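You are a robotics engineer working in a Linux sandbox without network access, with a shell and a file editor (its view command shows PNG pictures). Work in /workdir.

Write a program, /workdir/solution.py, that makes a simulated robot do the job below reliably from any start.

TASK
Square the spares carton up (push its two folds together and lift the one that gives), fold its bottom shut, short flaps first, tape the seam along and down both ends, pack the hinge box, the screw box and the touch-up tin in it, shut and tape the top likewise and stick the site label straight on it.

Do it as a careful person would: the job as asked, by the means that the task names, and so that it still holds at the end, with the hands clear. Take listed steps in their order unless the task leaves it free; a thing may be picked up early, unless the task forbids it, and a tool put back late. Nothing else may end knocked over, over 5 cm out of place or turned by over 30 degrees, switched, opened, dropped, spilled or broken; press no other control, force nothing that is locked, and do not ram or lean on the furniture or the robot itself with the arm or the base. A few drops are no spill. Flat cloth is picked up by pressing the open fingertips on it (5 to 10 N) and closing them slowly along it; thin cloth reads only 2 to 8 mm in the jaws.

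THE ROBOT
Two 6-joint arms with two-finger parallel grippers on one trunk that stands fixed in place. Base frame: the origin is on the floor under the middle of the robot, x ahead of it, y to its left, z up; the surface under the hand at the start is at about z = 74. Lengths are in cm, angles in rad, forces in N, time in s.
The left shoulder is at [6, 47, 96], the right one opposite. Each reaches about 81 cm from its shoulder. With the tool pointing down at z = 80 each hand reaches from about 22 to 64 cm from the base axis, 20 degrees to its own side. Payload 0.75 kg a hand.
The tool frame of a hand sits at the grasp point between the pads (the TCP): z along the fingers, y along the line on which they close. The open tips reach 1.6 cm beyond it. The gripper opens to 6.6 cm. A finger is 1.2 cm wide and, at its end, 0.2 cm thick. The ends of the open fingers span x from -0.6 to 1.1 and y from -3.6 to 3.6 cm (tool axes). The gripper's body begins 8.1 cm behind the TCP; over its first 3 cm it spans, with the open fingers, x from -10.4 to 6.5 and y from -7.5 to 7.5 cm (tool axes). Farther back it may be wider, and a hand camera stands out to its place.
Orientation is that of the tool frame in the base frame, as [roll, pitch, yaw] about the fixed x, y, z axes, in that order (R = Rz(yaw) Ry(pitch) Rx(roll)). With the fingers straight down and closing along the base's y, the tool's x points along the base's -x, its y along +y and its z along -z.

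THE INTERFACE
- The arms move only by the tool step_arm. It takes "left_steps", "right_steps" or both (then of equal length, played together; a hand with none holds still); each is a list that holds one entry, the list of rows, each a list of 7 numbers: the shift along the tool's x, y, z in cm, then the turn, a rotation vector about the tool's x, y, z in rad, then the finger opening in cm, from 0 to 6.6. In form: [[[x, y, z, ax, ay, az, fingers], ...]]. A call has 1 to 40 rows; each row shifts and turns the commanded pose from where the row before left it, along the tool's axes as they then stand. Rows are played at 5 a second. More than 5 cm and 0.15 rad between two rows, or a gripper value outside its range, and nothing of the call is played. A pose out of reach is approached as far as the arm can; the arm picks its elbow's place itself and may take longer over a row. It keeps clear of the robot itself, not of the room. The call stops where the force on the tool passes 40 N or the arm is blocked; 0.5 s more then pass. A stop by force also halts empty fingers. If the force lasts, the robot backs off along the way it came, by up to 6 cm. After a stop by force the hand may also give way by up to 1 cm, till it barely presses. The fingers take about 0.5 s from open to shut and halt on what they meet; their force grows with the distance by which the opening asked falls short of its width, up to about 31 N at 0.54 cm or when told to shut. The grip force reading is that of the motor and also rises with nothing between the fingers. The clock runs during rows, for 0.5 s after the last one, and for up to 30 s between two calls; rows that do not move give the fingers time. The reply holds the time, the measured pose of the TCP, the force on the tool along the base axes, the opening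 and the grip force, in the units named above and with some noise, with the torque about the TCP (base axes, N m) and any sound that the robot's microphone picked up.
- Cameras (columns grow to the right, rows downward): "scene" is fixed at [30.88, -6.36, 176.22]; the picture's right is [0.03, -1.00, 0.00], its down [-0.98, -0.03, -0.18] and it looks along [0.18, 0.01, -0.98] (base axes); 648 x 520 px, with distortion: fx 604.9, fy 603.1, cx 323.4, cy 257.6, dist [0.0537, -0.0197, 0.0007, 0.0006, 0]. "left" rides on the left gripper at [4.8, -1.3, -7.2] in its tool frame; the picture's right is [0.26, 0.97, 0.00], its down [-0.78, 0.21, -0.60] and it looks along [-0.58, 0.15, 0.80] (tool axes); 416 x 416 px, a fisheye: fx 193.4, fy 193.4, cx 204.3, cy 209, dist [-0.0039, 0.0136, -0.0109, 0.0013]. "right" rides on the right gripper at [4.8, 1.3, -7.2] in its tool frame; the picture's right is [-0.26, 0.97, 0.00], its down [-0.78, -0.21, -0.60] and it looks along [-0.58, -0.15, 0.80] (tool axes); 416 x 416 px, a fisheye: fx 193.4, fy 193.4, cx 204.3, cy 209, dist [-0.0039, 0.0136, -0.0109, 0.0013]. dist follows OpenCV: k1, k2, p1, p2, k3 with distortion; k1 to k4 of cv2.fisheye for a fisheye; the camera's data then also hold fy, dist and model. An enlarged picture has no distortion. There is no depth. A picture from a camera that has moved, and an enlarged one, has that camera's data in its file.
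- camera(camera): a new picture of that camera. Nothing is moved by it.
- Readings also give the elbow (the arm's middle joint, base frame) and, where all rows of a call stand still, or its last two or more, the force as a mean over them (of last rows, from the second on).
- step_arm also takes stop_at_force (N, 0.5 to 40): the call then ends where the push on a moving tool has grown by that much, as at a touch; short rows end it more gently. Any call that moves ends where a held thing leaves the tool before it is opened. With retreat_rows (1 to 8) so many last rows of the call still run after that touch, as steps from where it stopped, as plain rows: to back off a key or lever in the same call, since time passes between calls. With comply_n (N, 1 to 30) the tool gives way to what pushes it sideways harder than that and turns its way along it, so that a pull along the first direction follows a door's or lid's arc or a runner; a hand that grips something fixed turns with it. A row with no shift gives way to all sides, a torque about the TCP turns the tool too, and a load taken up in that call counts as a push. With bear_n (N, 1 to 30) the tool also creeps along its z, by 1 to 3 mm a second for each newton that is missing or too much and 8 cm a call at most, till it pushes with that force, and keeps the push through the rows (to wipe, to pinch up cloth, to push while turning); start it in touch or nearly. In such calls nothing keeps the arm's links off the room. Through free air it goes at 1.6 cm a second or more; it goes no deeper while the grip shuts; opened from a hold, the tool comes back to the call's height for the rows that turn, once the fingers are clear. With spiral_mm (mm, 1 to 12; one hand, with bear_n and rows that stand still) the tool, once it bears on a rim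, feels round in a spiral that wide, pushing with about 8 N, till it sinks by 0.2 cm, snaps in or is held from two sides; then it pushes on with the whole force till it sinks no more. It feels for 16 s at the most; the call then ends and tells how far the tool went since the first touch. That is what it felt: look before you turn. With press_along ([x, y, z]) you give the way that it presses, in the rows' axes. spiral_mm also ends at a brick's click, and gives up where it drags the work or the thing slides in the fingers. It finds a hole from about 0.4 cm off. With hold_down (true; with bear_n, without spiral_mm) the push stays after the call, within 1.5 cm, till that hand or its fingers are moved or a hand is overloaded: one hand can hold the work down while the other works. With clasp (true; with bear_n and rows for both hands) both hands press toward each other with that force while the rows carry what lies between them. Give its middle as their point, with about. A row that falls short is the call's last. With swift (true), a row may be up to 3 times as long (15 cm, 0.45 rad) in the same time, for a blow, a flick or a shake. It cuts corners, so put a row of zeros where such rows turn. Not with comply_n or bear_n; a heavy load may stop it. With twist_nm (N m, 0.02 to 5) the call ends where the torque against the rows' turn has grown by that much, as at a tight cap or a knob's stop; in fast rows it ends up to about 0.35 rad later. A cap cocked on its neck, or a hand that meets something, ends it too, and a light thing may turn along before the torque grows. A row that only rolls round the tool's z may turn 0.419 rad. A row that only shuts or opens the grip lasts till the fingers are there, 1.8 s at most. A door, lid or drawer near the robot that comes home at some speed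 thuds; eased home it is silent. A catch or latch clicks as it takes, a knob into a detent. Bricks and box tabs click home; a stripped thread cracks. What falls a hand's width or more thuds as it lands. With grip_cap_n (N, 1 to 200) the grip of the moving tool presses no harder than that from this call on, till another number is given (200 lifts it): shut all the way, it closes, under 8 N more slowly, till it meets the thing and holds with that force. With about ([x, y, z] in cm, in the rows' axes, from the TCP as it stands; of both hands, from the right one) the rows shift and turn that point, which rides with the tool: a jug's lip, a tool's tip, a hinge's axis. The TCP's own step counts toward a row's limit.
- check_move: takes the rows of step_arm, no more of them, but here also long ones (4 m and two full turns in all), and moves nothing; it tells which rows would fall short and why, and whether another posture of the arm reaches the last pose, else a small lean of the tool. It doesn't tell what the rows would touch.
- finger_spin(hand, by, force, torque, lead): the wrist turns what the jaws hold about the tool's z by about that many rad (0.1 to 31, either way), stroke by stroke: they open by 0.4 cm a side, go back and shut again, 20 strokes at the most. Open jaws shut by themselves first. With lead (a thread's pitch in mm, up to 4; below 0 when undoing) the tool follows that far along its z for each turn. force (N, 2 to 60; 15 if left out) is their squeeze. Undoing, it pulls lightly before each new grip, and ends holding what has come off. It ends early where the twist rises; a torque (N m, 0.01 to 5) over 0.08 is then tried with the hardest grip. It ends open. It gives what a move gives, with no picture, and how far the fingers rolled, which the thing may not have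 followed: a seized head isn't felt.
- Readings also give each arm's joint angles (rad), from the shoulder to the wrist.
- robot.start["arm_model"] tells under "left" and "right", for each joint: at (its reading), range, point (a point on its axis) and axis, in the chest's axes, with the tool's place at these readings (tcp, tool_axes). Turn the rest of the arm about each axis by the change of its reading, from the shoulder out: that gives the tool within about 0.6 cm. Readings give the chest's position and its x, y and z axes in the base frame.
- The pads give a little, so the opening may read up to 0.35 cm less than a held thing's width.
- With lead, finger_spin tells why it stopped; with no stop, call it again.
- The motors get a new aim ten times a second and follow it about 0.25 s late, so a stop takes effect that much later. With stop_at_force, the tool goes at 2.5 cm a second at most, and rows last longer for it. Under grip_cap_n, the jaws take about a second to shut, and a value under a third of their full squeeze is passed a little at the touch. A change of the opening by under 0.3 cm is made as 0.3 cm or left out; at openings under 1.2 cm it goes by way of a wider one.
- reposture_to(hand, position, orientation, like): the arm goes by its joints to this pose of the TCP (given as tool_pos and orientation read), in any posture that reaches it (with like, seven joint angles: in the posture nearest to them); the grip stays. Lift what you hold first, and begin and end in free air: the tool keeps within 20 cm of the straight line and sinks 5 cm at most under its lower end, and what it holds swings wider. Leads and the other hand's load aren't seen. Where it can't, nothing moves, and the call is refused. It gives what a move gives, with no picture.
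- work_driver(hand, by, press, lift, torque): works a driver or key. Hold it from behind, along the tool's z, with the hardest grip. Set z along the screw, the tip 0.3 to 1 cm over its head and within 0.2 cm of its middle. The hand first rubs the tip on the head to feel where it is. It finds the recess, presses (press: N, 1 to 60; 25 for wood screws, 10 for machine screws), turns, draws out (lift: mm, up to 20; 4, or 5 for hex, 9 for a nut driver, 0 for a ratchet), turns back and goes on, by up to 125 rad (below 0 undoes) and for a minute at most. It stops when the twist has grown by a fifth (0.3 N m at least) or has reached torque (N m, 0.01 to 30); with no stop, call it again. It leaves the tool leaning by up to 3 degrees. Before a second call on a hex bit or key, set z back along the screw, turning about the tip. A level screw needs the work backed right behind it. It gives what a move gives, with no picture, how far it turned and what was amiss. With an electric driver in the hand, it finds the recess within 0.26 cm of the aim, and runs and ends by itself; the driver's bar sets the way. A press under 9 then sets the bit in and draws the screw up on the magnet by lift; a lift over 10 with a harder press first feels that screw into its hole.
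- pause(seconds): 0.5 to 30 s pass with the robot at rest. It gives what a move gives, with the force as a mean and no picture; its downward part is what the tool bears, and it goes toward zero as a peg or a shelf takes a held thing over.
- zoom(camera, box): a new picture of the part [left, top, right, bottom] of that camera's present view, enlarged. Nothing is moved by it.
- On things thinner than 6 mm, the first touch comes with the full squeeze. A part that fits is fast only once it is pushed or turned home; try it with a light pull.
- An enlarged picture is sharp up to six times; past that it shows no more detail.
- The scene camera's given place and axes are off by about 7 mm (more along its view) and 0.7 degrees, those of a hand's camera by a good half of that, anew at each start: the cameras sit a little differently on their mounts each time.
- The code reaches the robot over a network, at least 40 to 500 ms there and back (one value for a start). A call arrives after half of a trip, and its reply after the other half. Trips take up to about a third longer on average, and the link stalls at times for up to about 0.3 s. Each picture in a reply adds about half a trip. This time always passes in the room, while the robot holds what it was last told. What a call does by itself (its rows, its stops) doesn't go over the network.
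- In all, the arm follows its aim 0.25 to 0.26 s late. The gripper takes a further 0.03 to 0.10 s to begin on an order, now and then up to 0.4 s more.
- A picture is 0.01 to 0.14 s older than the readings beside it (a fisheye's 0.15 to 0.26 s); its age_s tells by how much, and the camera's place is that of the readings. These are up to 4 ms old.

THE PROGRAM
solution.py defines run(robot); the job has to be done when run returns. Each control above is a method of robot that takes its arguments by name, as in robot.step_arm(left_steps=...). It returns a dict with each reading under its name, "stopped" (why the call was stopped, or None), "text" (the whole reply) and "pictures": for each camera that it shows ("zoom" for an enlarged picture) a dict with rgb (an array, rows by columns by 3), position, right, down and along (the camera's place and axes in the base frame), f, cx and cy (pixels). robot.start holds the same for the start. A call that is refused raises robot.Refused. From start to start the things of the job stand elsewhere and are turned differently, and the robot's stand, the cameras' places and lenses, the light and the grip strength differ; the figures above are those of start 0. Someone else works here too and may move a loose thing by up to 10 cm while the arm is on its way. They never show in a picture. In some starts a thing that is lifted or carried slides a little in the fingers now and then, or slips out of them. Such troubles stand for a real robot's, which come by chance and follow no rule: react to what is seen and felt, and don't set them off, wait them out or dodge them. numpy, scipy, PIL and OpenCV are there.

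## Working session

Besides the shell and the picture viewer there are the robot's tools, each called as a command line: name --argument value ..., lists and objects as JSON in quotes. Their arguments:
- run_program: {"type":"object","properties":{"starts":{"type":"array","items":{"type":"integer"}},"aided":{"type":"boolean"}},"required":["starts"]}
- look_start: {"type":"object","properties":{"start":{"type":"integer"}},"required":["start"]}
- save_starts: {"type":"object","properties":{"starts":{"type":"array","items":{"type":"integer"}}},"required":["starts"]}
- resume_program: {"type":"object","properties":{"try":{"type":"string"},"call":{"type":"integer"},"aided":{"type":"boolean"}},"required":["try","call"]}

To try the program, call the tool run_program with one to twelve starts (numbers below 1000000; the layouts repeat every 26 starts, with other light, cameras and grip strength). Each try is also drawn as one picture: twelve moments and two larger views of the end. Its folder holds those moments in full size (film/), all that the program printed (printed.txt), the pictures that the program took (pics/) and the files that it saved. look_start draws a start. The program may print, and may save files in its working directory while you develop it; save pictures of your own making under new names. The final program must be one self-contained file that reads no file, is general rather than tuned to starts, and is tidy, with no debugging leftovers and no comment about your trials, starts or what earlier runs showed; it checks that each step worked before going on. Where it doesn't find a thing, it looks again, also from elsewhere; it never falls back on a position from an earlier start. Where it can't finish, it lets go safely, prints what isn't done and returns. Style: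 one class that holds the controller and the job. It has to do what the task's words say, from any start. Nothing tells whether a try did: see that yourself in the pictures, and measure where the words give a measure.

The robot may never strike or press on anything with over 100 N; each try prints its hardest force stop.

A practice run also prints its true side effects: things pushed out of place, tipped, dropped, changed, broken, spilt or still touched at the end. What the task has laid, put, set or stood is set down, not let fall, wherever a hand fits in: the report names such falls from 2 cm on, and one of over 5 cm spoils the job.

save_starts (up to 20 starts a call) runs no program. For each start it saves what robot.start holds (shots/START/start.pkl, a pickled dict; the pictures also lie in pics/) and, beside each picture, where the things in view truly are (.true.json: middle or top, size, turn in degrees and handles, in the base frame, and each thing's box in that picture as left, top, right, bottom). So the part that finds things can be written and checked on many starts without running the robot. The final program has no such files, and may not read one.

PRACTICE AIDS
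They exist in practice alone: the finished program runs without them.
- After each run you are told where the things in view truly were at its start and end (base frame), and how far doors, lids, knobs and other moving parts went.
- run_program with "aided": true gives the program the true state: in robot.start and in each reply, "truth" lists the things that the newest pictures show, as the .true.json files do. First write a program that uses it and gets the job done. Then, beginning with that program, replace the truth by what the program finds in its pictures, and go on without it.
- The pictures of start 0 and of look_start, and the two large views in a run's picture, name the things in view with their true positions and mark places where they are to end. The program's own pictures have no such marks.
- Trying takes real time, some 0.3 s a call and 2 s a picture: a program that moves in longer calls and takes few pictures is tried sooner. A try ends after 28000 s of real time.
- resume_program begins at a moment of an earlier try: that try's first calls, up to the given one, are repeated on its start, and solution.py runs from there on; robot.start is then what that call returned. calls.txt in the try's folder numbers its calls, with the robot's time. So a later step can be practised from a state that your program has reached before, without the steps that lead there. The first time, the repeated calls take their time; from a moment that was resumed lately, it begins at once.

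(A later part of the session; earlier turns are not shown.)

```bash
cd /workdir/src; cat 40_motion.py; cat dev_overlay.py; cat mk.py; cat vz.py; cat x_collect.py; cat fake.py
```

```text
class Packer:
    """Drives the two soft arms in true space, looks at the work and does the job."""

    def __init__(self, robot):
        self.robot, self.now = robot, robot.start
        self.errors = {'left': np.zeros(12), 'right': np.zeros(12), 'scene': np.zeros(6)}
        self.q = {h: self.joints(h) for h in HANDS}
        self.sent = {h: pose(self.reading(h)[:3, 3], DOWN) for h in HANDS}
        self.jaw = {h: 6.6 for h in HANDS}
        self.trail = {h: np.zeros(6) for h in HANDS}
        self.sag = {h: np.zeros(6) for h in HANDS}
        self.push = {h: np.zeros(3) for h in HANDS}
        self.load = {h: NO_LOAD for h in HANDS}
        self.obstacles = dict(STAND)
        self.grey, self.spots, self.stations = {}, {}, {}
        self.heard = ''

    # ------------------------------------------------------------ readings

    def call(self, name, **arguments):
        try:
            reply = getattr(self.robot, name)(**arguments)
        except self.robot.Refused as refusal:
            raise RuntimeError(f'{name} was refused: {refusal}')
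        if 'left_tool_pos' in reply:
            self.now = reply
        self.heard += ''.join(line for line in reply['text'].split('\n') if 'heard' in line)
        return reply

    def reading(self, hand):
        return pose(self.now[hand + '_tool_pos'], Rotation.from_euler('xyz', self.now[hand + '_orientation']).as_matrix())

    def motors(self, hand):
        rough = np.delete(self.now[hand + '_joint angles'], 2)
        return ik_near(hand, self.reading(hand), rough)[0] if abs(rough[4]) > 0.1 and rough[2] > 0.3 else rough

    def joints(self, hand):
        return self.motors(hand) + self.errors[hand][:6]

    def tool(self, hand):
        return fk(hand, self.joints(hand))

    def aim(self, hand):
        return fk(hand, self.q[hand])

    def width(self, hand):
        return self.now[hand + '_gripper_width']

    # ------------------------------------------------------------ moving

    def room(self, hand, q):
        """How far the nearest joint is from its stop."""
        motors = q - self.errors[hand][:6]
        return min((motors - LIMITS[:, 0]).min(), (LIMITS[:, 1] - motors).min())

    def posture(self, hand, T, flipped=False, near=None):
        q, spare = ik(hand, T) if near is None else ik_near(hand, T, near)
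        q = q[flipped] if near is None else q
        if spare < 0.3 or self.room(hand, q) < 0.03:
            raise RuntimeError(f'the {hand} hand cannot reach {T[:3, 3].round()}')
        return q

    def rows(self, keys, pushes, speed):
        """For each hand, rows of joint angles and push that run through its key poses (straight) or key postures."""
        paths = {h: [np.r_[self.q[h], self.push[h]]] for h in keys}
        for i in range(max(map(len, keys.values()))):
            count, excess = 1, 2
            while excess > 1.001:
                parts, excess = {}, 0
                for h in keys:
                    goal, q, push = keys[h][min(i, len(keys[h]) - 1)], paths[h][-1][:6], paths[h][-1][6:]
                    qs = [q]
                    for t in np.arange(1, count + 1) / count:
                        qs.append(q + (goal - q) * t if goal.ndim == 1 else self.posture(h, blend(fk(h, q), goal, t), near=qs[-1]))
                    final = fk(h, qs[-1])[:3, :3].T @ pushes[h][min(i, len(pushes[h]) - 1)] if h in pushes else push
                    parts[h] = np.hstack([qs, np.linspace(push, final, count + 1)])[1:]
                    excess = max(excess, norm(final - push) / count / 2.5)
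                    for a, b in zip(qs, qs[1:]):
                        step, turn = apart(fk(h, a), fk(h, b))
                        excess = max(excess, step / min(speed / 5, 3.8), turn / min(speed / 60, 0.115), np.abs(b - a).max() / 0.2)
                if count > 300:
                    raise RuntimeError('a path runs through a singular posture')
                count = max(count + 1, math.ceil(count * excess))
            for h in keys:
                paths[h] += list(parts[h])
        return paths

    def order(self, hand, row, change):
        """The pose to ask for so that the soft arm comes to rest at the row's joint angles with the row's push."""
        q, load = row[:6], self.load[hand]
        self.trail[hand] = np.clip(self.trail[hand] + change[:6] / 0.003, -1, 1)
        down = TRAIL_DOWN + np.eye(6)[1] * 0.028 * max(0.0, math.sin(q[1] + CRANK + 0.1))
        friction = self.trail[hand] * np.where(self.trail[hand] > 0, TRAIL_UP, down)
        bend = give(hand, q, row[6:], load['point']) + give(hand, q, load['weight'] * fk(hand, q)[2, :3], load['middle'])
        return fk(hand, q - self.errors[hand][:6] - self.sag[hand] + bend + friction)

    def move(self, left=None, right=None, speed=18.0, jaws=None, push=None, wait=0, **options):
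        """Moves through poses or postures; push gives the force that each hand is to exert at each of them."""
        keys = {h: [k] if isinstance(k, np.ndarray) else list(k) for h, k in zip(HANDS, (left, right)) if k is not None}
        pushes = {h: np.atleast_2d(force) for h, force in (push or {}).items()}
        for h in [*(jaws or {}), *pushes]:
            keys.setdefault(h, [self.q[h]])
        paths = {h: path + path[-1:] * wait for h, path in self.rows(keys, pushes, speed).items()}
        self.jaw.update(jaws or {})
        total = min(map(len, paths.values())) - 1
        for first in range(0, total, 40):
            last = min(total, first + 40)
            orders, steps = {h: [self.sent[h]] for h in paths}, {h + '_steps': [[]] for h in paths}
            for (h, path), i in itertools.product(paths.items(), range(first, last)):
                A, B = orders[h][-1], self.order(h, path[i + 1], path[i + 1] - path[i])
                step, turn = apart(A, B)
                orders[h].append(blend(A, B, 1 / max(1, step / 4.95, turn / 0.149)))
                D = inv(A) @ orders[h][-1]
                steps[h + '_steps'][0].append(np.r_[D[:3, 3], rotvec(D[:3, :3]), self.jaw[h]].tolist())
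            reply = self.call('step_arm', **steps, **options)
            if reply['stopped'] or 'out of reach' in reply['text']:
                self.catch_up(reply['text'], orders)
                raise RuntimeError('a move ended early: ' + (reply['stopped'] or 'out of reach'))
            for h, path in paths.items():
                self.sent[h], self.q[h], self.push[h] = orders[h][-1], path[last][:6], path[last][6:]

    def catch_up(self, text, orders):
        """Finds out where the commands stand after a call that ended early."""
        for h in HANDS:
            here = self.reading(h)
            if 'now the measured one' in text:
                self.sent[h] = here
            elif h in orders:
                way = [blend(A, B, t) for A, B in zip(orders[h], orders[h][1:]) for t in np.linspace(0, 1, 11)]
                self.sent[h] = min(way, key=lambda T: np.dot(apart(T, here), (1, 3)))
            else:
                continue
            self.q[h], self.push[h] = self.joints(h), np.zeros(3)

    def grip(self, hands, width, **options):
        self.move(jaws={h: width for h in hands}, wait=3, **options)

    def relax(self, *hands):
        self.move(push={h: np.zeros(3) for h in hands})

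    def settle(self, *hands):
        """In free air: takes what the hands are off their aim out of the moves that follow."""
        for h in hands:
            self.sag[h] = np.clip(self.sag[h] + self.joints(h) - self.q[h], -0.04, 0.04)

    def reposture(self, hand, q):
        """Goes by the joints; after it the robot's command is known exactly."""
        motors = q - self.errors[hand][:6]
        T = fk(hand, motors)
        reply = self.call('reposture_to', hand=hand, position=T[:3, 3].tolist(), like=np.insert(motors, 2, 0).tolist(),
                          orientation=Rotation.from_matrix(T[:3, :3]).as_euler('xyz').tolist())
        if reply['stopped']:
            self.catch_up(reply['text'], {hand: [self.reading(hand)] * 2})
            raise RuntimeError('a move ended early: ' + reply['stopped'])
        self.sent[hand], self.q[hand] = T, q

    # ------------------------------------------------------------ finding a free way

    def balls(self, hand, q, jaw=None, load=None):
        T, elbow, wrist = links(hand, q)
        own = np.vstack([hand_balls(hand, self.jaw[hand] if jaw is None else jaw), (load or self.load[hand])['balls']])
        return np.vstack([carried(T, own), np.column_stack([np.linspace(wrist, elbow, 8), np.full(8, 3.6)])])

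    def route(self, hand, goal, jaw, margin=2.5):
        """Postures up to the goal that keep clear of everything known, less so only near a tight start or end."""
        start, other = self.q[hand], self.balls(OTHER[hand], self.q[OTHER[hand]])
        low, high = LIMITS.T + self.errors[hand][:6] + [[0.1], [-0.1]]
        (low if goal[4] > 0 else high)[4] = math.copysign(0.25, goal[4])

        def body(q):
            return self.balls(hand, q, jaw)

        def gaps(balls):
            return np.array([gap_between(balls, other)] + [gap(balls, o) for o in self.obstacles.values()])

        ends = [(body(q), gaps(body(q)) - 0.25) for q in (start, goal)]

        def free(q):
            balls = body(q)
            need = np.min([slack + 0.2 * norm((balls - end)[:, :3]).max() for end, slack in ends], axis=0)
            return np.all(gaps(balls) >= np.minimum(need, margin))

        def clear(a, b):
            count = math.ceil((norm((body(a) - body(b))[:, :3]).max() + 5 * np.abs(a - b).max()) / 1.5) + 1
            return all(free(a + (b - a) * i / count) for i in sorted(range(1, count + 1), key=lambda i: i * 0.618 % 1))

        def tree(q):
            T = fk(hand, q)
            ways = [[q]]
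            for step in (-4 * T[:3, 2], -8 * T[:3, 2], 6 * Z, 12 * Z, 22 * Z, 8 * Z - 5 * T[:3, 2],
                         8 * unit(shoulder(hand) - T[:3, 3]) - 8 * T[:3, 2]):
                out, spare = ik_near(hand, shifted(T, step), q)
                if spare > 1 and np.all(out > low) and np.all(out < high) and clear(q, out):
                    ways.append([q, out])
            return ways

        def shortcut(way):
            if len(way) == 1:
                return []
            i = next(i for i in range(len(way) - 1, 0, -1) if i == 1 or clear(way[0], way[i]))
            return [way[i]] + shortcut(way[i:])

        if clear(start, goal):
            return [goal]
        trees, random = (tree(start), tree(goal)), np.random.default_rng(0)
        for a, b in sorted(itertools.product(*trees), key=lambda pair: np.abs(pair[0][-1] - pair[1][-1]) @ SWEEP):
            if clear(a[-1], b[-1]):
                return shortcut(a + b[::-1])
        for i in range(1500):
            aim = np.clip(start + random.random() * (goal - start) + random.normal(0, 0.25 + i / 1500, 6), low, high)
            way = min(trees[i % 2], key=lambda w: np.abs(w[-1] - aim) @ SWEEP)
            new = way[-1] + (aim - way[-1]) * min(1, 25 / (np.abs(way[-1] - aim) @ SWEEP))
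            if clear(way[-1], new):
                trees[i % 2].append(way + [new])
                for rest in sorted(trees[1 - i % 2], key=lambda w: np.abs(w[-1] - new) @ SWEEP)[:2]:
                    if clear(new, rest[-1]):
                        return shortcut((way + [new] + rest[::-1])[::-1 if i % 2 else 1])
        raise RuntimeError(f'no free way for the {hand} hand')

    def travel(self, hand, goal, jaw=None, **options):
        """Goes through free air to a pose or posture, round all that is known."""
        goal = goal if goal.ndim == 1 else self.posture(hand, goal)
        jaw = self.jaw[hand] if jaw is None else jaw
        if goal[4] * self.q[hand][4] < 0:
            roll, bend = (goal + self.q[hand])[[3, 5]] / 2, 0.3 * np.sign(goal[4])
            self.travel(hand, np.array([0.35, -0.6, 2.1, roll[0], -bend, roll[1]]), jaw)
            self.reposture(hand, np.array([0.35, -0.6, 2.1, roll[0], bend, roll[1]]))
        self.sag[hand] = np.zeros(6)
        self.move(**{hand: self.route(hand, goal, max(jaw, self.jaw[hand]))}, jaws={hand: jaw}, **options)


# ================================================================ development overlay
import os, pickle, sys, time
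np.set_printoptions(precision=2, suppress=True, linewidth=220)


def log(*a):
    with open('log.txt', 'a') as f:
        print(*a, file=f)


class Dev(Packer):
    TRACE = ()

    def __init__(self, robot, state=None):
        self.calls, self.things, self.stage = 0, {}, ''
        if state:
            self.robot = robot
            self.__dict__.update(pickle.load(open(state, 'rb')))
        else:
            super().__init__(robot)
            self.note(robot.start)

    def save(self, name):
        d = {k: v for k, v in self.__dict__.items() if k != 'robot'}
        d['now'] = {k: v for k, v in self.now.items() if k != 'pictures'}
        pickle.dump(d, open(name + '.pkl', 'wb'))
        log(f'== {name} call {self.calls} t {self.now["time"]:.0f}')

    def note(self, r):
        for t in r.get('truth', []):
            self.things[t['name'].replace('spares carton ', '')] = dict(t, call=self.calls)

    def where(self):
        f, out = sys._getframe(2), []
        while f:
            if f.f_code.co_name not in ('call', 'move', 'travel', 'grip', 'relax', 'where', 'run', 'look', 'wrapped', '<module>', '<lambda>') and 'solution' in f.f_code.co_filename:
                out.append(f'{f.f_code.co_name}:{f.f_lineno}')
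            f = f.f_back
        return out[0] if out else ''

    def call(self, name, **k):
        self.calls += 1
        r = super().call(name, **k)
        self.note(r)
        if name in ('camera', 'zoom'):
            for cam, p in r['pictures'].items():
                os.makedirs('dump', exist_ok=True)
                pickle.dump(dict(pic=p, src=k['camera'], now={a: v for a, v in self.now.items() if a != 'pictures'}, things=self.things, errors=self.errors,
                                 grey=self.grey, spots=self.spots, where=self.where(), calls=self.calls), open(f'dump/{self.calls:04d}_{k["camera"]}.pkl', 'wb'))
        else:
            extra = [l for l in r['text'].split('\n') if l and not l.startswith(('left_', 'right_', 'time', 'chest', 'left joints', 'right joints', 'stops so far'))]
            if extra:
                log('  NOTE', self.calls, ' | '.join(extra)[:230])
        return r

    def move(self, left=None, right=None, **k):
        try:
            super().move(left, right, **k)
        finally:
            out = [f'[{self.calls}] {self.where()}']
            for h, g in zip(HANDS, (left, right)):
                if g is not None or h in (k.get('jaws') or {}) or h in (k.get('push') or {}):
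                    M = self.tool(h)
                    out.append(f"{h[0].upper()} p{M[:3, 3].round(1)} e{(M[:3, 3] - self.aim(h)[:3, 3]).round(1)} F{np.round(self.now[h + '_force'])} w{self.width(h)}")
            log(*out)
        if self.where().split(':')[0] in self.TRACE:
            self.snap()

    def snap(self, size=56):
        p = self.robot.start['pictures']['scene'] if 'scene0' not in self.__dict__ else self.scene0
        t = self.things['inside']['top']
        d = np.array([t[0], t[1], 86]) - p['position']; z = d @ p['along']
        u, v, r = p['cx'] + p['f'] * (d @ p['right']) / z, p['cy'] + p['f'] * (d @ p['down']) / z, size / 2 * p['f'] / z
        self.call('zoom', camera='scene', box=[int(b) for b in (max(0, u - r * 1.24), max(0, v - r), min(647, u + r * 1.24), min(519, v + r))])
        self.angles()

    def angles(self):
        ab = lambda n: ''.join(w[0] for w in n.split())
        new = {n: t for n, t in self.things.items() if t['call'] == self.calls}
        s = ' '.join(f"{ab(n)}={t['now']:.0f}" for n, t in sorted(new.items(), key=lambda x: x[0].split()[::-1]) if 'now' in t)
        for n, t in new.items():
            if n in ('spares carton', 'inside'):
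                s += f" | {n[:6]} {t.get('centre', t.get('top'))} y{t.get('yaw')} t{t.get('tilt')}"
        log('       T', s)

"""mk.py [x_file]: no argument builds the final program; with one, the development build."""
import sys,glob,os
os.chdir(os.path.dirname(os.path.abspath(__file__)))
fs=sorted(glob.glob('[1-8]*.py'))+(['dev_overlay.py',sys.argv[1]] if len(sys.argv)>1 else ['90_run.py'])
src=''.join(open(f).read() for f in fs)
compile(src,'solution.py','exec'); open('/workdir/solution.py','w').write(src)
import sys,glob,pickle,os
os.chdir('/workdir/src')
exec(''.join(open(f).read() for f in sorted(glob.glob('[1-8]*.py'))))
np.set_printoptions(precision=2, suppress=True, linewidth=220)
STARTS=[31,45,47,49,37,38,42,32,35,28,46,41]
def dumps(s,run='059'): return [pickle.load(open(f,'rb')) for f in sorted(glob.glob(f'/workdir/runs/{run}_start{s}/dump/*.pkl'))]
def show(ims,cols,name='/tmp/a.png'):
    H=max(i.shape[0] for i in ims); W=max(i.shape[1] for i in ims)
    ims=[i if i.ndim==3 else np.dstack([i]*3) for i in ims]
    ims=[np.pad(np.clip(i,0,255).astype(np.uint8),((0,H-i.shape[0]+2),(0,W-i.shape[1]+2),(0,0))) for i in ims]
    while len(ims)%cols: ims.append(ims[0]*0)
    cv2.imwrite(name,np.vstack([np.hstack(ims[i:i+cols]) for i in range(0,len(ims),cols)])[...,::-1])
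def sights(b, hand, target, count, rng):
    found = []
    head = math.degrees(math.atan2(*(target - shoulder(hand))[1::-1]))
    while len(found) < 150:
        wrist = shoulder(hand) + Rz(head + rng.uniform(-35, 35)) @ [rng.uniform(28, 56), 0, rng.uniform(4, 30)]
        R = axes(target - wrist, -Rz(head)[:, 0]) @ Rz(rng.uniform(-100, 100)) @ Ry(rng.uniform(-5, 30)) @ Rx(rng.uniform(-25, 25))
        (q, _), spare = ik(hand, pose(wrist + HAND * R[:, 2], R))
        if spare > 2 and b.room(hand, q) > 0.3 and q[4] > 0.4 and min(gap(b.balls(hand, q), o) for o in b.obstacles.values()) > 3 and gap_between(b.balls(hand, q), b.balls(OTHER[hand], b.q[OTHER[hand]])) > 5:
            found.append(q)
    chosen = [b.q[hand]]
    for _ in range(count):
        chosen.append(max(found, key=lambda q: min(norm((q - c) * [2, 2, 2, 1, 1.5, 0.7]) for c in chosen)))
    order = [chosen.pop(0)]
    while chosen:
        order.append(chosen.pop(int(np.argmin([np.abs(c - order[-1]).max() for c in chosen]))))
    return order[1:]


def run(robot):
    b = Dev(robot)
    b.obstacles.update(things=block(pose([60, 0, 78]), [200, 200, 12]), leaflet=block(pose([80, -15, 90]), [40, 80, 26]))
    for h in HANDS:
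        b.travel(h, REST); b.reposture(h, REST)
    b.call('camera', camera='scene')
    t = b.things['inside']; yaw = t['yaw'] + 90
    O = np.array(t['top']) + Rz(yaw) @ [4.5, -8.5, 0]; O[2] = 75
    rng = np.random.default_rng(0)
    for h in HANDS[::-1]:
        for q in sights(b, h, O, 9, rng):
            b.travel(h, q, wait=2); b.call('camera', camera=h)
        for x, y in ((42, 22), (50, 32)) if h == 'left' else ((48, -52),):
            b.travel(h, pose([x, y, 100], DOWN @ Ry(10)), wait=2); b.call('camera', camera=h)
        b.obstacles.pop('things')
        for n in ('hinge box', 'screw box', 'touch-up tin') if h == 'left' else ('red tape gun',):
            if n in b.things:
                t = b.things[n]; c = np.array(t['centre']); a = wrap(t['yaw'] + (90 if 'screw' in n else 0) + 20, 180) - 20
                try:
                    T = pose([c[0], c[1], 89], Rz(a if 'gun' not in n else 0) @ DOWN)
                    b.travel(h, shifted(T, 5 * Z)); b.move(**{h: T}, wait=2); b.call('camera', camera=h); b.move(**{h: shifted(T, 5 * Z)})
                except RuntimeError as e:
                    log(e)
        b.obstacles.update(things=block(pose([60, 0, 78]), [200, 200, 12]))
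        if h == 'left':
            t = b.things['site label']; F = placed([*t['centre'][:2], t['yaw'] + 90], 81.5)
            try:
                b.travel(h, F @ pose([-9, 0, 9], axes([cos(30), 0, -sin(30)], Y)), wait=2); b.call('camera', camera=h)
            except RuntimeError as e:
                log(e)
        b.travel(h, REST)
    for box in ([0, 0, 340, 272], [307, 0, 647, 272], [0, 247, 340, 519], [307, 247, 647, 519]):
        b.call('zoom', camera='scene', box=box)
    b.save('end')
"""Stand-in robot that follows every command exactly (reach check only)."""
import sys,os,runpy,pickle,re,json,glob,numpy as np
def load():
    os.makedirs('/tmp/dry',exist_ok=True); os.chdir('/tmp/dry')
    if os.path.exists('log.txt'): os.remove('log.txt')
    G={'__name__':'solution'}; exec(compile(open('/workdir/solution.py').read(),'solution.py','exec'),G); return G
def truth(i):
    out={}
    for f in glob.glob(f'/workdir/shots/{i}/pics/*.true.json'):
        d=json.load(open(f))
        for t in (d if isinstance(d,list) else d.get('things',d)): out[t['name']]=t
    return list(out.values())
class Fake:
    class Refused(Exception): pass
    def __init__(s,G,now,sent=None,truth=()):
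        s.G=G; s.now=now; s.truth=list(truth); Rot=G['Rotation']
        s.T=dict(sent) if sent else {h:G['pose'](now[h+'_tool_pos'],G['DOWN']) for h in G['HANDS']}
        s.q={h:np.delete(now[h+'_joint angles'],2) for h in s.T}; s.w={h:now[h+'_gripper_width'] for h in s.T}; s.t=0; s.start=s.reply(); s.low={}
    def reply(s):
        r=dict(s.now,stopped=None,text='',truth=s.truth,time=s.t); r.setdefault('pictures',{})
        for h,T in s.T.items():
            r[h+'_tool_pos']=T[:3,3]; r[h+'_orientation']=s.G['Rotation'].from_matrix(T[:3,:3]).as_euler('xyz'); r[h+'_joint angles']=np.insert(s.q[h],2,0); r[h+'_gripper_width']=s.w[h]
        return r
    def step_arm(s,**k):
        G=s.G; n=0
        for h in s.T:
            rows=k.get(h+'_steps',[[]])[0]; n=max(n,len(rows))
            for row in rows:
                s.T[h]=s.T[h]@G['pose'](row[:3],G['rotation'](row[3:6])); s.q[h],sp=G['ik_near'](h,s.T[h],s.q[h]); s.w[h]=row[6]
                L=G['LIMITS']; m=min((s.q[h]-L[:,0]).min(),(L[:,1]-s.q[h]).min())
                s.low[h]=np.minimum(s.low.get(h,[99,99,99]),[sp,m,abs(s.q[h][4])])
        s.t+=n/5+0.5
        return s.reply()
    def reposture_to(s,hand,position,orientation,like):
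        s.T[hand]=s.G['pose'](position,s.G['Rotation'].from_euler('xyz',orientation).as_matrix()); s.q[hand]=np.delete(like,2); return s.reply()
    def __getattr__(s,n): return lambda **k: dict(s.reply(),pictures={})
if __name__=='__main__':
    import time
    G=load()
    for i in map(int,sys.argv[1:]):
        f=Fake(G,pickle.load(open(f'/workdir/shots/{i}/start.pkl','rb')),truth=truth(i)); t=time.time()
        try: G['run'](f); print(i,'ok',round(f.t),'s, cpu',round(time.time()-t),f.low)
        except Exception as e:
            import traceback; print(i,'FAIL',[(t.name,t.lineno) for t in traceback.extract_tb(e.__traceback__)][1:],repr(e))
```

```bash
cd /workdir/dev; cat lib.py; cat calib2.py; cat calib.py | head -50
```

```text
def tilted(h, p, tilt, close):
    """tool pointing down, leaning `tilt` away from the shoulder; jaws close along heading `close`"""
    d=np.r_[(np.asarray(p)-shoulder(h))[:2],0]; d=unit(d)
    return frame_zy(-Z*math.cos(tilt)+d*math.sin(tilt), Rz(close)@X)
def frame_of(b):
    t=b.things['inside']; th=rad(t['yaw']+90)
    u,v=Rz(th)@X,Rz(th)@Y
    O=np.array(t['top'])+4.5*u; O[2]=74
    return O,u,v
ROLLER=np.array([14.3,-4.8,0.2])
def gun_at(p,a,d):
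    """gun pose with the roller centre at p, handle at angle a from the travel direction d"""
    return tip_pose(p,frame_zx(-np.cross(d,Z),-(math.cos(a)*d+math.sin(a)*Z)),ROLLER)
def clasp_pose(h,C,u,v,rho,half,t=30,flip=False):
    m=SIDE[h]; s=math.cos(rho)*Z+math.sin(rho)*u; t=rad(t)
    z=-m*v*math.cos(t)-s*math.sin(t)
    R=frame_zx(z,-s if flip else s)
    return tip_pose(C+m*half*v,R,(-0.6 if flip else 0.6,0,1.6))
def flap_grip(h,C,p,w,g,s=6.0,end=-1):
    """hand pose pinching a short flap; C = carton frame (x=u,y=v,z=w, origin in the middle); g = flap angle inward"""
    m=SIDE[h]; g=rad(g); p=rad(p)
    out=end*X*math.cos(g)-m*Y*math.sin(g); n=m*Y*math.cos(g)+end*X*math.sin(g)
    P=end*4.7*X+m*12*Y+s*out+0.2*n+w*Z
    return C@pose(P,frame_zx(-out*math.cos(p)-Z*math.sin(p),-Z))
def wall_frame(h,O,u,v,phi):
    f=rad(phi); up=-math.cos(f)*v+math.sin(f)*Z; n=np.cross(up,u)
    return pose(O+SIDE[h]*12*(v-n)+0.4*Z+8.5*up,np.column_stack([u,n,up]))
def stand(x,y,yaw,z=87.7): return pose([x,y,z],Rz(rad(yaw))@Ry(rad(90)))
def path(*ks): return {h:[k[h] for k in ks] for h in ks[0]}
def back(T,d): return T@pose([0,0,-d])
def flap_push(h,C,g,r=6.0,lean=20,w=0,end=-1,m=None,yawh=0,off=0.4):
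    """fingertips on the outside of a short flap at angle g"""
    m=SIDE[h] if m is None else m; g=rad(g); l=rad(lean)
    out=end*X*math.cos(g)-m*Y*math.sin(g); n=m*Y*math.cos(g)+end*X*math.sin(g)
    P=end*4.7*X+m*12*Y+r*out+off*n+w*Z
    return C@tip_pose(P,frame_zx(-end*X*math.cos(l)-m*Y*math.sin(l),m*Y),(0,0,1.6))
def long_axes(m,g,end=-1):
    g=rad(g); out=end*X*math.cos(g)-m*Z*math.sin(g); n=m*Z*math.cos(g)+end*X*math.sin(g)
    return end*5.1*X+m*8.5*Z,out,n
def long_grip(C,m,lean,along,xs,g=0,s=6.5,end=-1):
    H,out,n=long_axes(m,g,end); l=rad(lean)
    return C@pose(H+s*out+0.2*n+along*Y,frame_zx(-out*math.cos(l)-Y*math.sin(l),xs*Y))
def long_push(C,m,g,along,lean=40,r=6.5,end=-1,off=0.4):
    H,out,n=long_axes(m,g,end); l=rad(lean)
    return C@tip_pose(H+r*out+off*n+along*Y,frame_zx(-end*X*math.cos(l)-m*Z*math.sin(l),m*Z),(0.6*min(1,max(-1,(g-90+lean)/20)),0,1.6))
def rim(x,y,yaw,z=92.8):
    """frame on the carton's upper rim: x along the seam (to the near-left end), y across (to the right/front flap), z up"""
    return pose([x,y,z],Rz(rad(yaw+90)))
def straddle(K,e,c,z,roll,p=30,jaw=6.6):
    """lower fingertip at (e,-c,z); the other finger is on the +c (left) side, raised by roll"""
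    p,r=rad(p),rad(roll); zt=-X*math.cos(p)-Z*math.sin(p); up=Z*math.cos(p)-X*math.sin(p); k=-Y*math.cos(r)+up*math.sin(r)
    R=frame_zx(zt,-up*math.cos(r)-Y*math.sin(r))
    return K@tip_pose(np.array([e,-c,z])+k*(jaw/2+0.15),R,(0.6,0,1.6))
def presser(K,e,c,z,lean=15):
    l=rad(lean); return K@tip_pose([e,-c,z],frame_zx(-Z*math.cos(l)-Y*math.sin(l),-Y),(-0.6,0,1.6))
def folder(K,m,g,e,lean=45,r=6.5,swing=0):
    """fingertips outside the long flap on side m (+1 left) at angle g"""
    g,l=rad(g),rad(lean); s=-m*Y
    P=e*X+8.5*s+r*(Z*math.cos(g)-s*math.sin(g))+0.4*(s*math.cos(g)+Z*math.sin(g))
    return K@tip_pose(P,Rz(m*rad(swing))@frame_zx(-Z*math.cos(l)-s*math.sin(l),s),(0.6*min(1,max(-1,(g-math.pi/2+l)/0.35)),0,1.6))
def end_pinch(K,m,g,e=9.5,r=6.3,p=25,up=1):
    """pinch of the long flap on side m (+1 left) from the near end"""
    g,p=rad(g),rad(p); s=-m*Y; U=Z*math.cos(g)-s*math.sin(g)
    return K@pose(e*X+8.7*s+r*U,frame_zx(-X*math.cos(p)-U*math.sin(p),-up*U))
def wedge(K,c,z,lean=0,side=1):
    l=rad(lean); return K@tip_pose([0,-c,z],frame_zx(-Z*math.cos(l)-Y*math.sin(l),side*Y))
HG=pose([-5.1,1.4,3.3],Ry(rad(39))@DOWN.T)
def taper(K,e,z,a,c=0):
    return gun_at(app(K,[e,-c,z]),rad(a),K[:3,0])@inv(HG)
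def take_gun(b):
    G=pose([50.9,-53.3,76.9],Rz(rad(5)))
    T=pose(app(G,[-5.2,-0.9,-0.3]),G[:3,:3]@DOWN)
    b.travel('right',shifted(T,10*Z),5.5)
    b.move(right=T,speed=8)
    b.grip('right',0,grip_cap_n=200)
    b.move(right=shifted(T,15*Z),speed=8)
    b.solids.pop('gun')
    P=np.array([[3.7,1.3,0,6.2],[14.3,-4.8,0,3],[10.5,-2,0,3.5],[-12,-0.9,0,2]])
    b.load['right']=np.column_stack([app(HG,P[:,:3]),P[:,3]])
def holder(K,g,e=4,jaw=0,r=6.3,roll=0,p=45):
    """left fingertip on the outside of the left long flap, hand from the near end"""
    g=rad(g); c=8.7-r*math.sin(g)+0.3*math.cos(g); z=r*math.cos(g)+0.3*math.sin(g)
    return straddle(K,e,c-(jaw+0.3)*math.cos(rad(roll)),z-(jaw+0.3)*math.sin(rad(roll))*math.cos(rad(p)),roll,p,jaw)
def true_rim(b):
    t=b.things['inside']; return rim(t['top'][0],t['top'][1],t['yaw']+90,92.7)
def gunlog(b,K,tag):
    P=app(inv(K)@b.tool('right')@HG,ROLLER); F=K[:3,:3].T@b.force('right')
    b.log(f'[{b.calls}] {tag} roller e,c,z {P[0]:.1f} {-P[1]:.1f} {P[2]:.1f}  F {F.round(0)}')
def HGrev(th,gx=-3.4):
    R=Ry(rad(-th))@np.column_stack([X,-Y,-Z])
    return pose(-R@np.array([gx,-0.9,-0.6]),R)
def rows_of(Ts):
    out=[]
    for A,B in zip(Ts,Ts[1:]):
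        D=inv(A)@B; out.append([*map(float,D[:3,3]),*map(float,rotvec(D[:3,:3])),3.0])
    return out
H0=HGrev(0)
def taper0(K,e,z,a,c=0): return gun_at(app(K,[e,-c,z]),rad(a),K[:3,0])@inv(H0)
def hold_gun(b):
    b.solids.pop('gun',None)
    P=np.array([[3.7,1.3,0,6.2],[14.3,-4.8,0,3],[10.5,-2,0,3.5],[-12,-0.9,0,2]])
    b.load['right']=np.column_stack([app(H0,P[:,:3]),P[:,3]]); b.point['right']=app(H0,ROLLER); b.weight['right']=(3.5,app(H0,[2,0,0]))
def gunlog0(b,K,tag,truth=False):
    G=inv(K)@b.tool('right')@H0; P=app(G,ROLLER); F=K[:3,:3].T@b.force('right')
    s=f"[{b.calls}] {tag} roller e,c,z {P[0]:.1f} {-P[1]:.1f} {P[2]:.1f}  F {F.round(0)} w{b.now['right_gripper_width']}"
    if truth:
        g=b.things['red tape gun']; A=app(inv(K)@G@inv(G),g['centre']); A=app(inv(G)@inv(K),g['centre']); B=app(inv(G)@inv(K),g['handles'][0])
        s+=f" in gun frame: centre {A.round(1)} handle {B.round(1)} age {b.calls-g['call']}"
    b.log(s)
def clasper(h,B,rho,t,gap=0.0,xs=1):
    """B: box frame at the pivot (x along seam, y to the right, z up at the start); rho: roll about y; t: tilt of the hand toward box +z"""
    s=-SIDE[h]*Y; t=rad(t)
    R=frame_zx(-s*math.cos(t)-Z*math.sin(t),xs*Z)
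    return B@pose([0,0,0],Ry(rad(rho)))@tip_pose(s*(8.9+gap+0.6*abs(math.sin(t))),R)
def drop_gun(b):
    b.load['right']=np.zeros((0,4)); b.point['right']=np.array([0,0,1.6]); b.weight['right']=(0.0,np.zeros(3))
from calib import *
def carton_feature(p):
    im=cv2.GaussianBlur(p['rgb'].astype(np.float32),(0,0),0.6)+3
    return im
def torque(h,q):
    T,e,w=fk(h,q,True); S=shoulder(h); m=-SIDE[h]
    R1=Rz(m*q[0]); R3=R1@Ry(q[1]+q[2]); R4=R3@Rz(m*q[3])
    ax=[Z*m,R1[:,1],R1[:,1],R3[:,2]*m,R4[:,1],T[:3,2]*m]; pt=[S,S,e,w,w,w]
    ms=[(0.8,S+0.7*(e-S),1),(0.6,e+0.55*(w-e),2),(0.7,app(T,[-1,0,-11]),5)]
    return np.array([sum(np.cross(c-pt[j],-Z*9.81*mm)@ax[j] for mm,c,k in ms if k>=j) for j in range(6)])/100
def bundle(ds,O,flex=False,show=None):
    P=[];N=[]
    for a,b,n in outline():
        for t in np.linspace(0,1,int(np.linalg.norm(b-a)/0.7)): P.append(a+t*(b-a)); N.append(n)
    P0=np.array(P); P=app(O,P0); N=np.array(N)@O[:3,:3].T; D=np.cross(N,Z)
    h=ds[0]['cam']; V=[]
    for d in ds:
        M=meas(d['now'],h); q=np.delete(d['now'][h+'_joint angles'],2); q=min(ik(h,M)[0],key=lambda a:abs(a-q).sum())
        V.append((d['pic'],q,inv(M)@camT(d['pic']),carton_feature(d['pic']),torque(h,q)))
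    def cam(v,x): return fk(h,v[1]+x[:6]+x[12:18]*v[4])@v[2]@pose(x[6:9],Rot.from_rotvec(x[9:12]).as_matrix())
    x=np.zeros(22); sd=np.r_[[0.05]*6,[0.3]*3,[0.006]*3,[0.02 if flex else 1e-6]*6,[0.1]*4]
    N0=N@O[:3,:3]; G=np.stack([abs(N0[:,0]),N0[:,1]>0.5,N0[:,1]<-0.5],1)
    def pts(x): return P+(G@x[18:21])[:,None]*N+x[21]*Z
    for R in (24,16,10,6,3,2,2):
        obs=[]
        for v in V:
            p=v[0]; T=cam(v,x); uv=project(p,pts(x),T); t=project(p,pts(x)+0.1*D,T)-uv; n=np.column_stack([t[:,1],-t[:,0]]); n/=np.linalg.norm(n,axis=1)[:,None]
            n*=np.sign(((project(p,pts(x)+0.1*N,T)-uv)*n).sum(1))[:,None]
            im=v[3]; c=project(p,app(O,[[a,b,1] for a in (-9,0,9) for b in (-20,-12,0,6)]),T).astype(int).clip(0,415); c=im[c[:,1],c[:,0]]; c=np.median(c[c.sum(1)>250],0)
            ch=im/im.sum(2,keepdims=True); F=np.exp(-((ch-c/c.sum())**2).sum(2)/0.07**2)*np.minimum(1,im.sum(2)/c.sum()/0.85)
            s=np.arange(-R-3,R+3.01,0.25); Q=uv[:,None]+s[None,:,None]*n[:,None]
            f=map_coordinates(F,[Q[...,1],Q[...,0]],order=1); l=map_coordinates(im.mean(2),[Q[...,1],Q[...,0]],order=1)
            g=(f[:,8:-16]-f[:,16:-8])*(l[:,24:]>55)*(f[:,:-24]>0.6)
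            k=g.argmax(1); ok=(g.max(1)>0.3)&(np.hypot(*(uv-[p['cx'],p['cy']]).T)<190)
            obs.append((ok,(uv+s[12:-12][k][:,None]*n)[ok],n[ok]))
        def res(x): return np.concatenate([((project(v[0],pts(x)[ok],cam(v,x))-q)*n).sum(1) for v,(ok,q,n) in zip(V,obs)])
        w=np.ones(len(res(x)))
        for it in range(3):
            r=least_squares(lambda x:np.r_[res(x)*w,x/sd*2],x,x_scale=sd,max_nfev=3); x=r.x
            w=1/np.sqrt(1+(res(x)/max(0.6,R/6))**2)
    e=res(x); print(h,'n',len(e),'med',np.median(abs(e)).round(3),'dq',np.degrees(x[:6]),'mount',x[6:9],np.degrees(x[9:12]),'flex',x[12:18]*1000,'shape',x[18:])
    if show is not None:
        for v in V:
            im=bgr(v[0])
            for a in project(v[0],pts(x),cam(v,x)): im[int(round(np.clip(a[1],0,415))),int(round(np.clip(a[0],0,415)))]=(0,255,0)
            show.append(im)
    return x
if __name__=='__main__':
  show=[]
  for run,h in (('007_start26','right'),('007_start26','left'),('007_start0','left')):
    ds=[load(f) for f in sorted(glob.glob(f'../runs/{run}/dump/*{h}.pkl'))]
    bundle(ds,pose([50,-11.5,74]),False,show); bundle(ds,pose([50,-11.5,74]),True)
  mont(show[:24:3],'/tmp/a.png',4,1)
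from viz import *
from scipy.optimize import least_squares
from scipy.ndimage import map_coordinates
# flat carton outline, top-visible edges; frame origin front wall centre on table; (u,v,w)
def outline():
    E=[]
    def seg(a,b,n): E.append((np.array(a,float),np.array(b,float),np.array(n,float)))
    seg((-13.7,-5.5,1.4),(-13.7,-28.5,1.4),(-1,0,0)); seg((13.7,-5.5,1.4),(13.7,-28.5,1.4),(1,0,0))
    seg((-13.7,11.5,0.4),(-13.7,-4,0.4),(-1,0,0)); seg((13.7,11.5,0.4),(13.7,-4,0.4),(1,0,0))
    seg((-4.5,12,0.8),(4.5,12,0.8),(0,1,0)); seg((-4.5,-29,1.4),(4.5,-29,1.4),(0,-1,0))
    for s in (1,-1):
        seg((s*5.5,11.75,0.8),(s*13,11.75,0.8),(0,1,0)); seg((s*5.5,-28.75,1.4),(s*13,-28.75,1.4),(0,-1,0))
    return E
def brown(p):
    im=cv2.GaussianBlur(p['rgb'].astype(np.float32),(0,0),0.7)+3
    return (im[...,0]-im[...,2])/(im[...,0]+im[...,2]), im.mean(2)
def fit(p,O,T0,show=None):
    B,L=brown(p); T=T0.copy()
    P=[];N=[]
    for a,b,n in outline():
        for t in np.linspace(0,1,int(np.linalg.norm(b-a)/0.5)): P.append(a+t*(b-a)); N.append(n)
    P=app(O,np.array(P)); N=np.array(N)@O[:3,:3].T; D=np.cross(N,Z)
    for R in (30,20,12,6,3,3):
        uv=project(p,P,T); t=project(p,P+0.1*D,T)-uv; n=np.column_stack([t[:,1],-t[:,0]]); n/=np.linalg.norm(n,axis=1)[:,None]
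        n*=np.sign(((project(p,P+0.1*N,T)-uv)*n).sum(1))[:,None]
        s=np.arange(-R-3,R+3.01,0.5); Q=uv[:,None]+s[None,:,None]*n[:,None]
        b=map_coordinates(B,[Q[...,1],Q[...,0]],order=1); l=map_coordinates(L,[Q[...,1],Q[...,0]],order=1)
        g=(b[:,4:-8]-b[:,8:-4])*(l[:,:-12]>60)*(l[:,12:]>60)
        k=g.argmax(1); ok=(g.max(1)>0.08)&(np.hypot(*(uv-[p['cx'],p['cy']]).T)<(190 if p.get('model')=='fisheye' else 999))
        q=uv+s[6:-6][k][:,None]*n
        def mk(x): return pose(T[:3,3]+x[:3],Rot.from_rotvec(x[3:]).as_matrix()@T[:3,:3])
        r=least_squares(lambda x:np.r_[((project(p,P[ok],mk(x))-q[ok])*n[ok]).sum(1),x[:3]*0.1,x[3:]*2],np.zeros(6),loss='soft_l1' if R>10 else 'cauchy',f_scale=max(0.7,R/10))
        T=mk(r.x)
    cov=np.linalg.inv(r.jac.T@r.jac)
    if show is not None:
        im=bgr(p)
        for a in project(p,P,T0): cv2.circle(im,tuple(a.astype(int)),1,(0,0,255),-1)
        for a in project(p,P,T): cv2.circle(im,tuple(a.astype(int)),1,(0,255,0),-1)
        show.append(im)
    return T,ok.sum(),np.median(abs(r.fun[:-6])),np.sqrt(np.diag(cov))
if __name__=='__main__':
  O=pose([50,-11.5,74]); res={}
  for run in ('007_start0','007_start26'):
    show=[]
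    for f in sorted(glob.glob(f'../runs/{run}/dump/*.pkl')):
        d=load(f); h=d['cam']
        if h=='zoom': continue
        T0=camT(d['pic']); T,n,e,sd=fit(d['pic'],O,T0,show if h!='scene' else None)
        if h=='scene': print('scene',T[:3,3]-T0[:3,3],np.degrees(rotvec(T[:3,:3]@T0[:3,:3].T))); continue
        M=meas(d['now'],h); Tt=T@inv(T0)@M; q=np.delete(d['now'][h+'_joint angles'],2)
```

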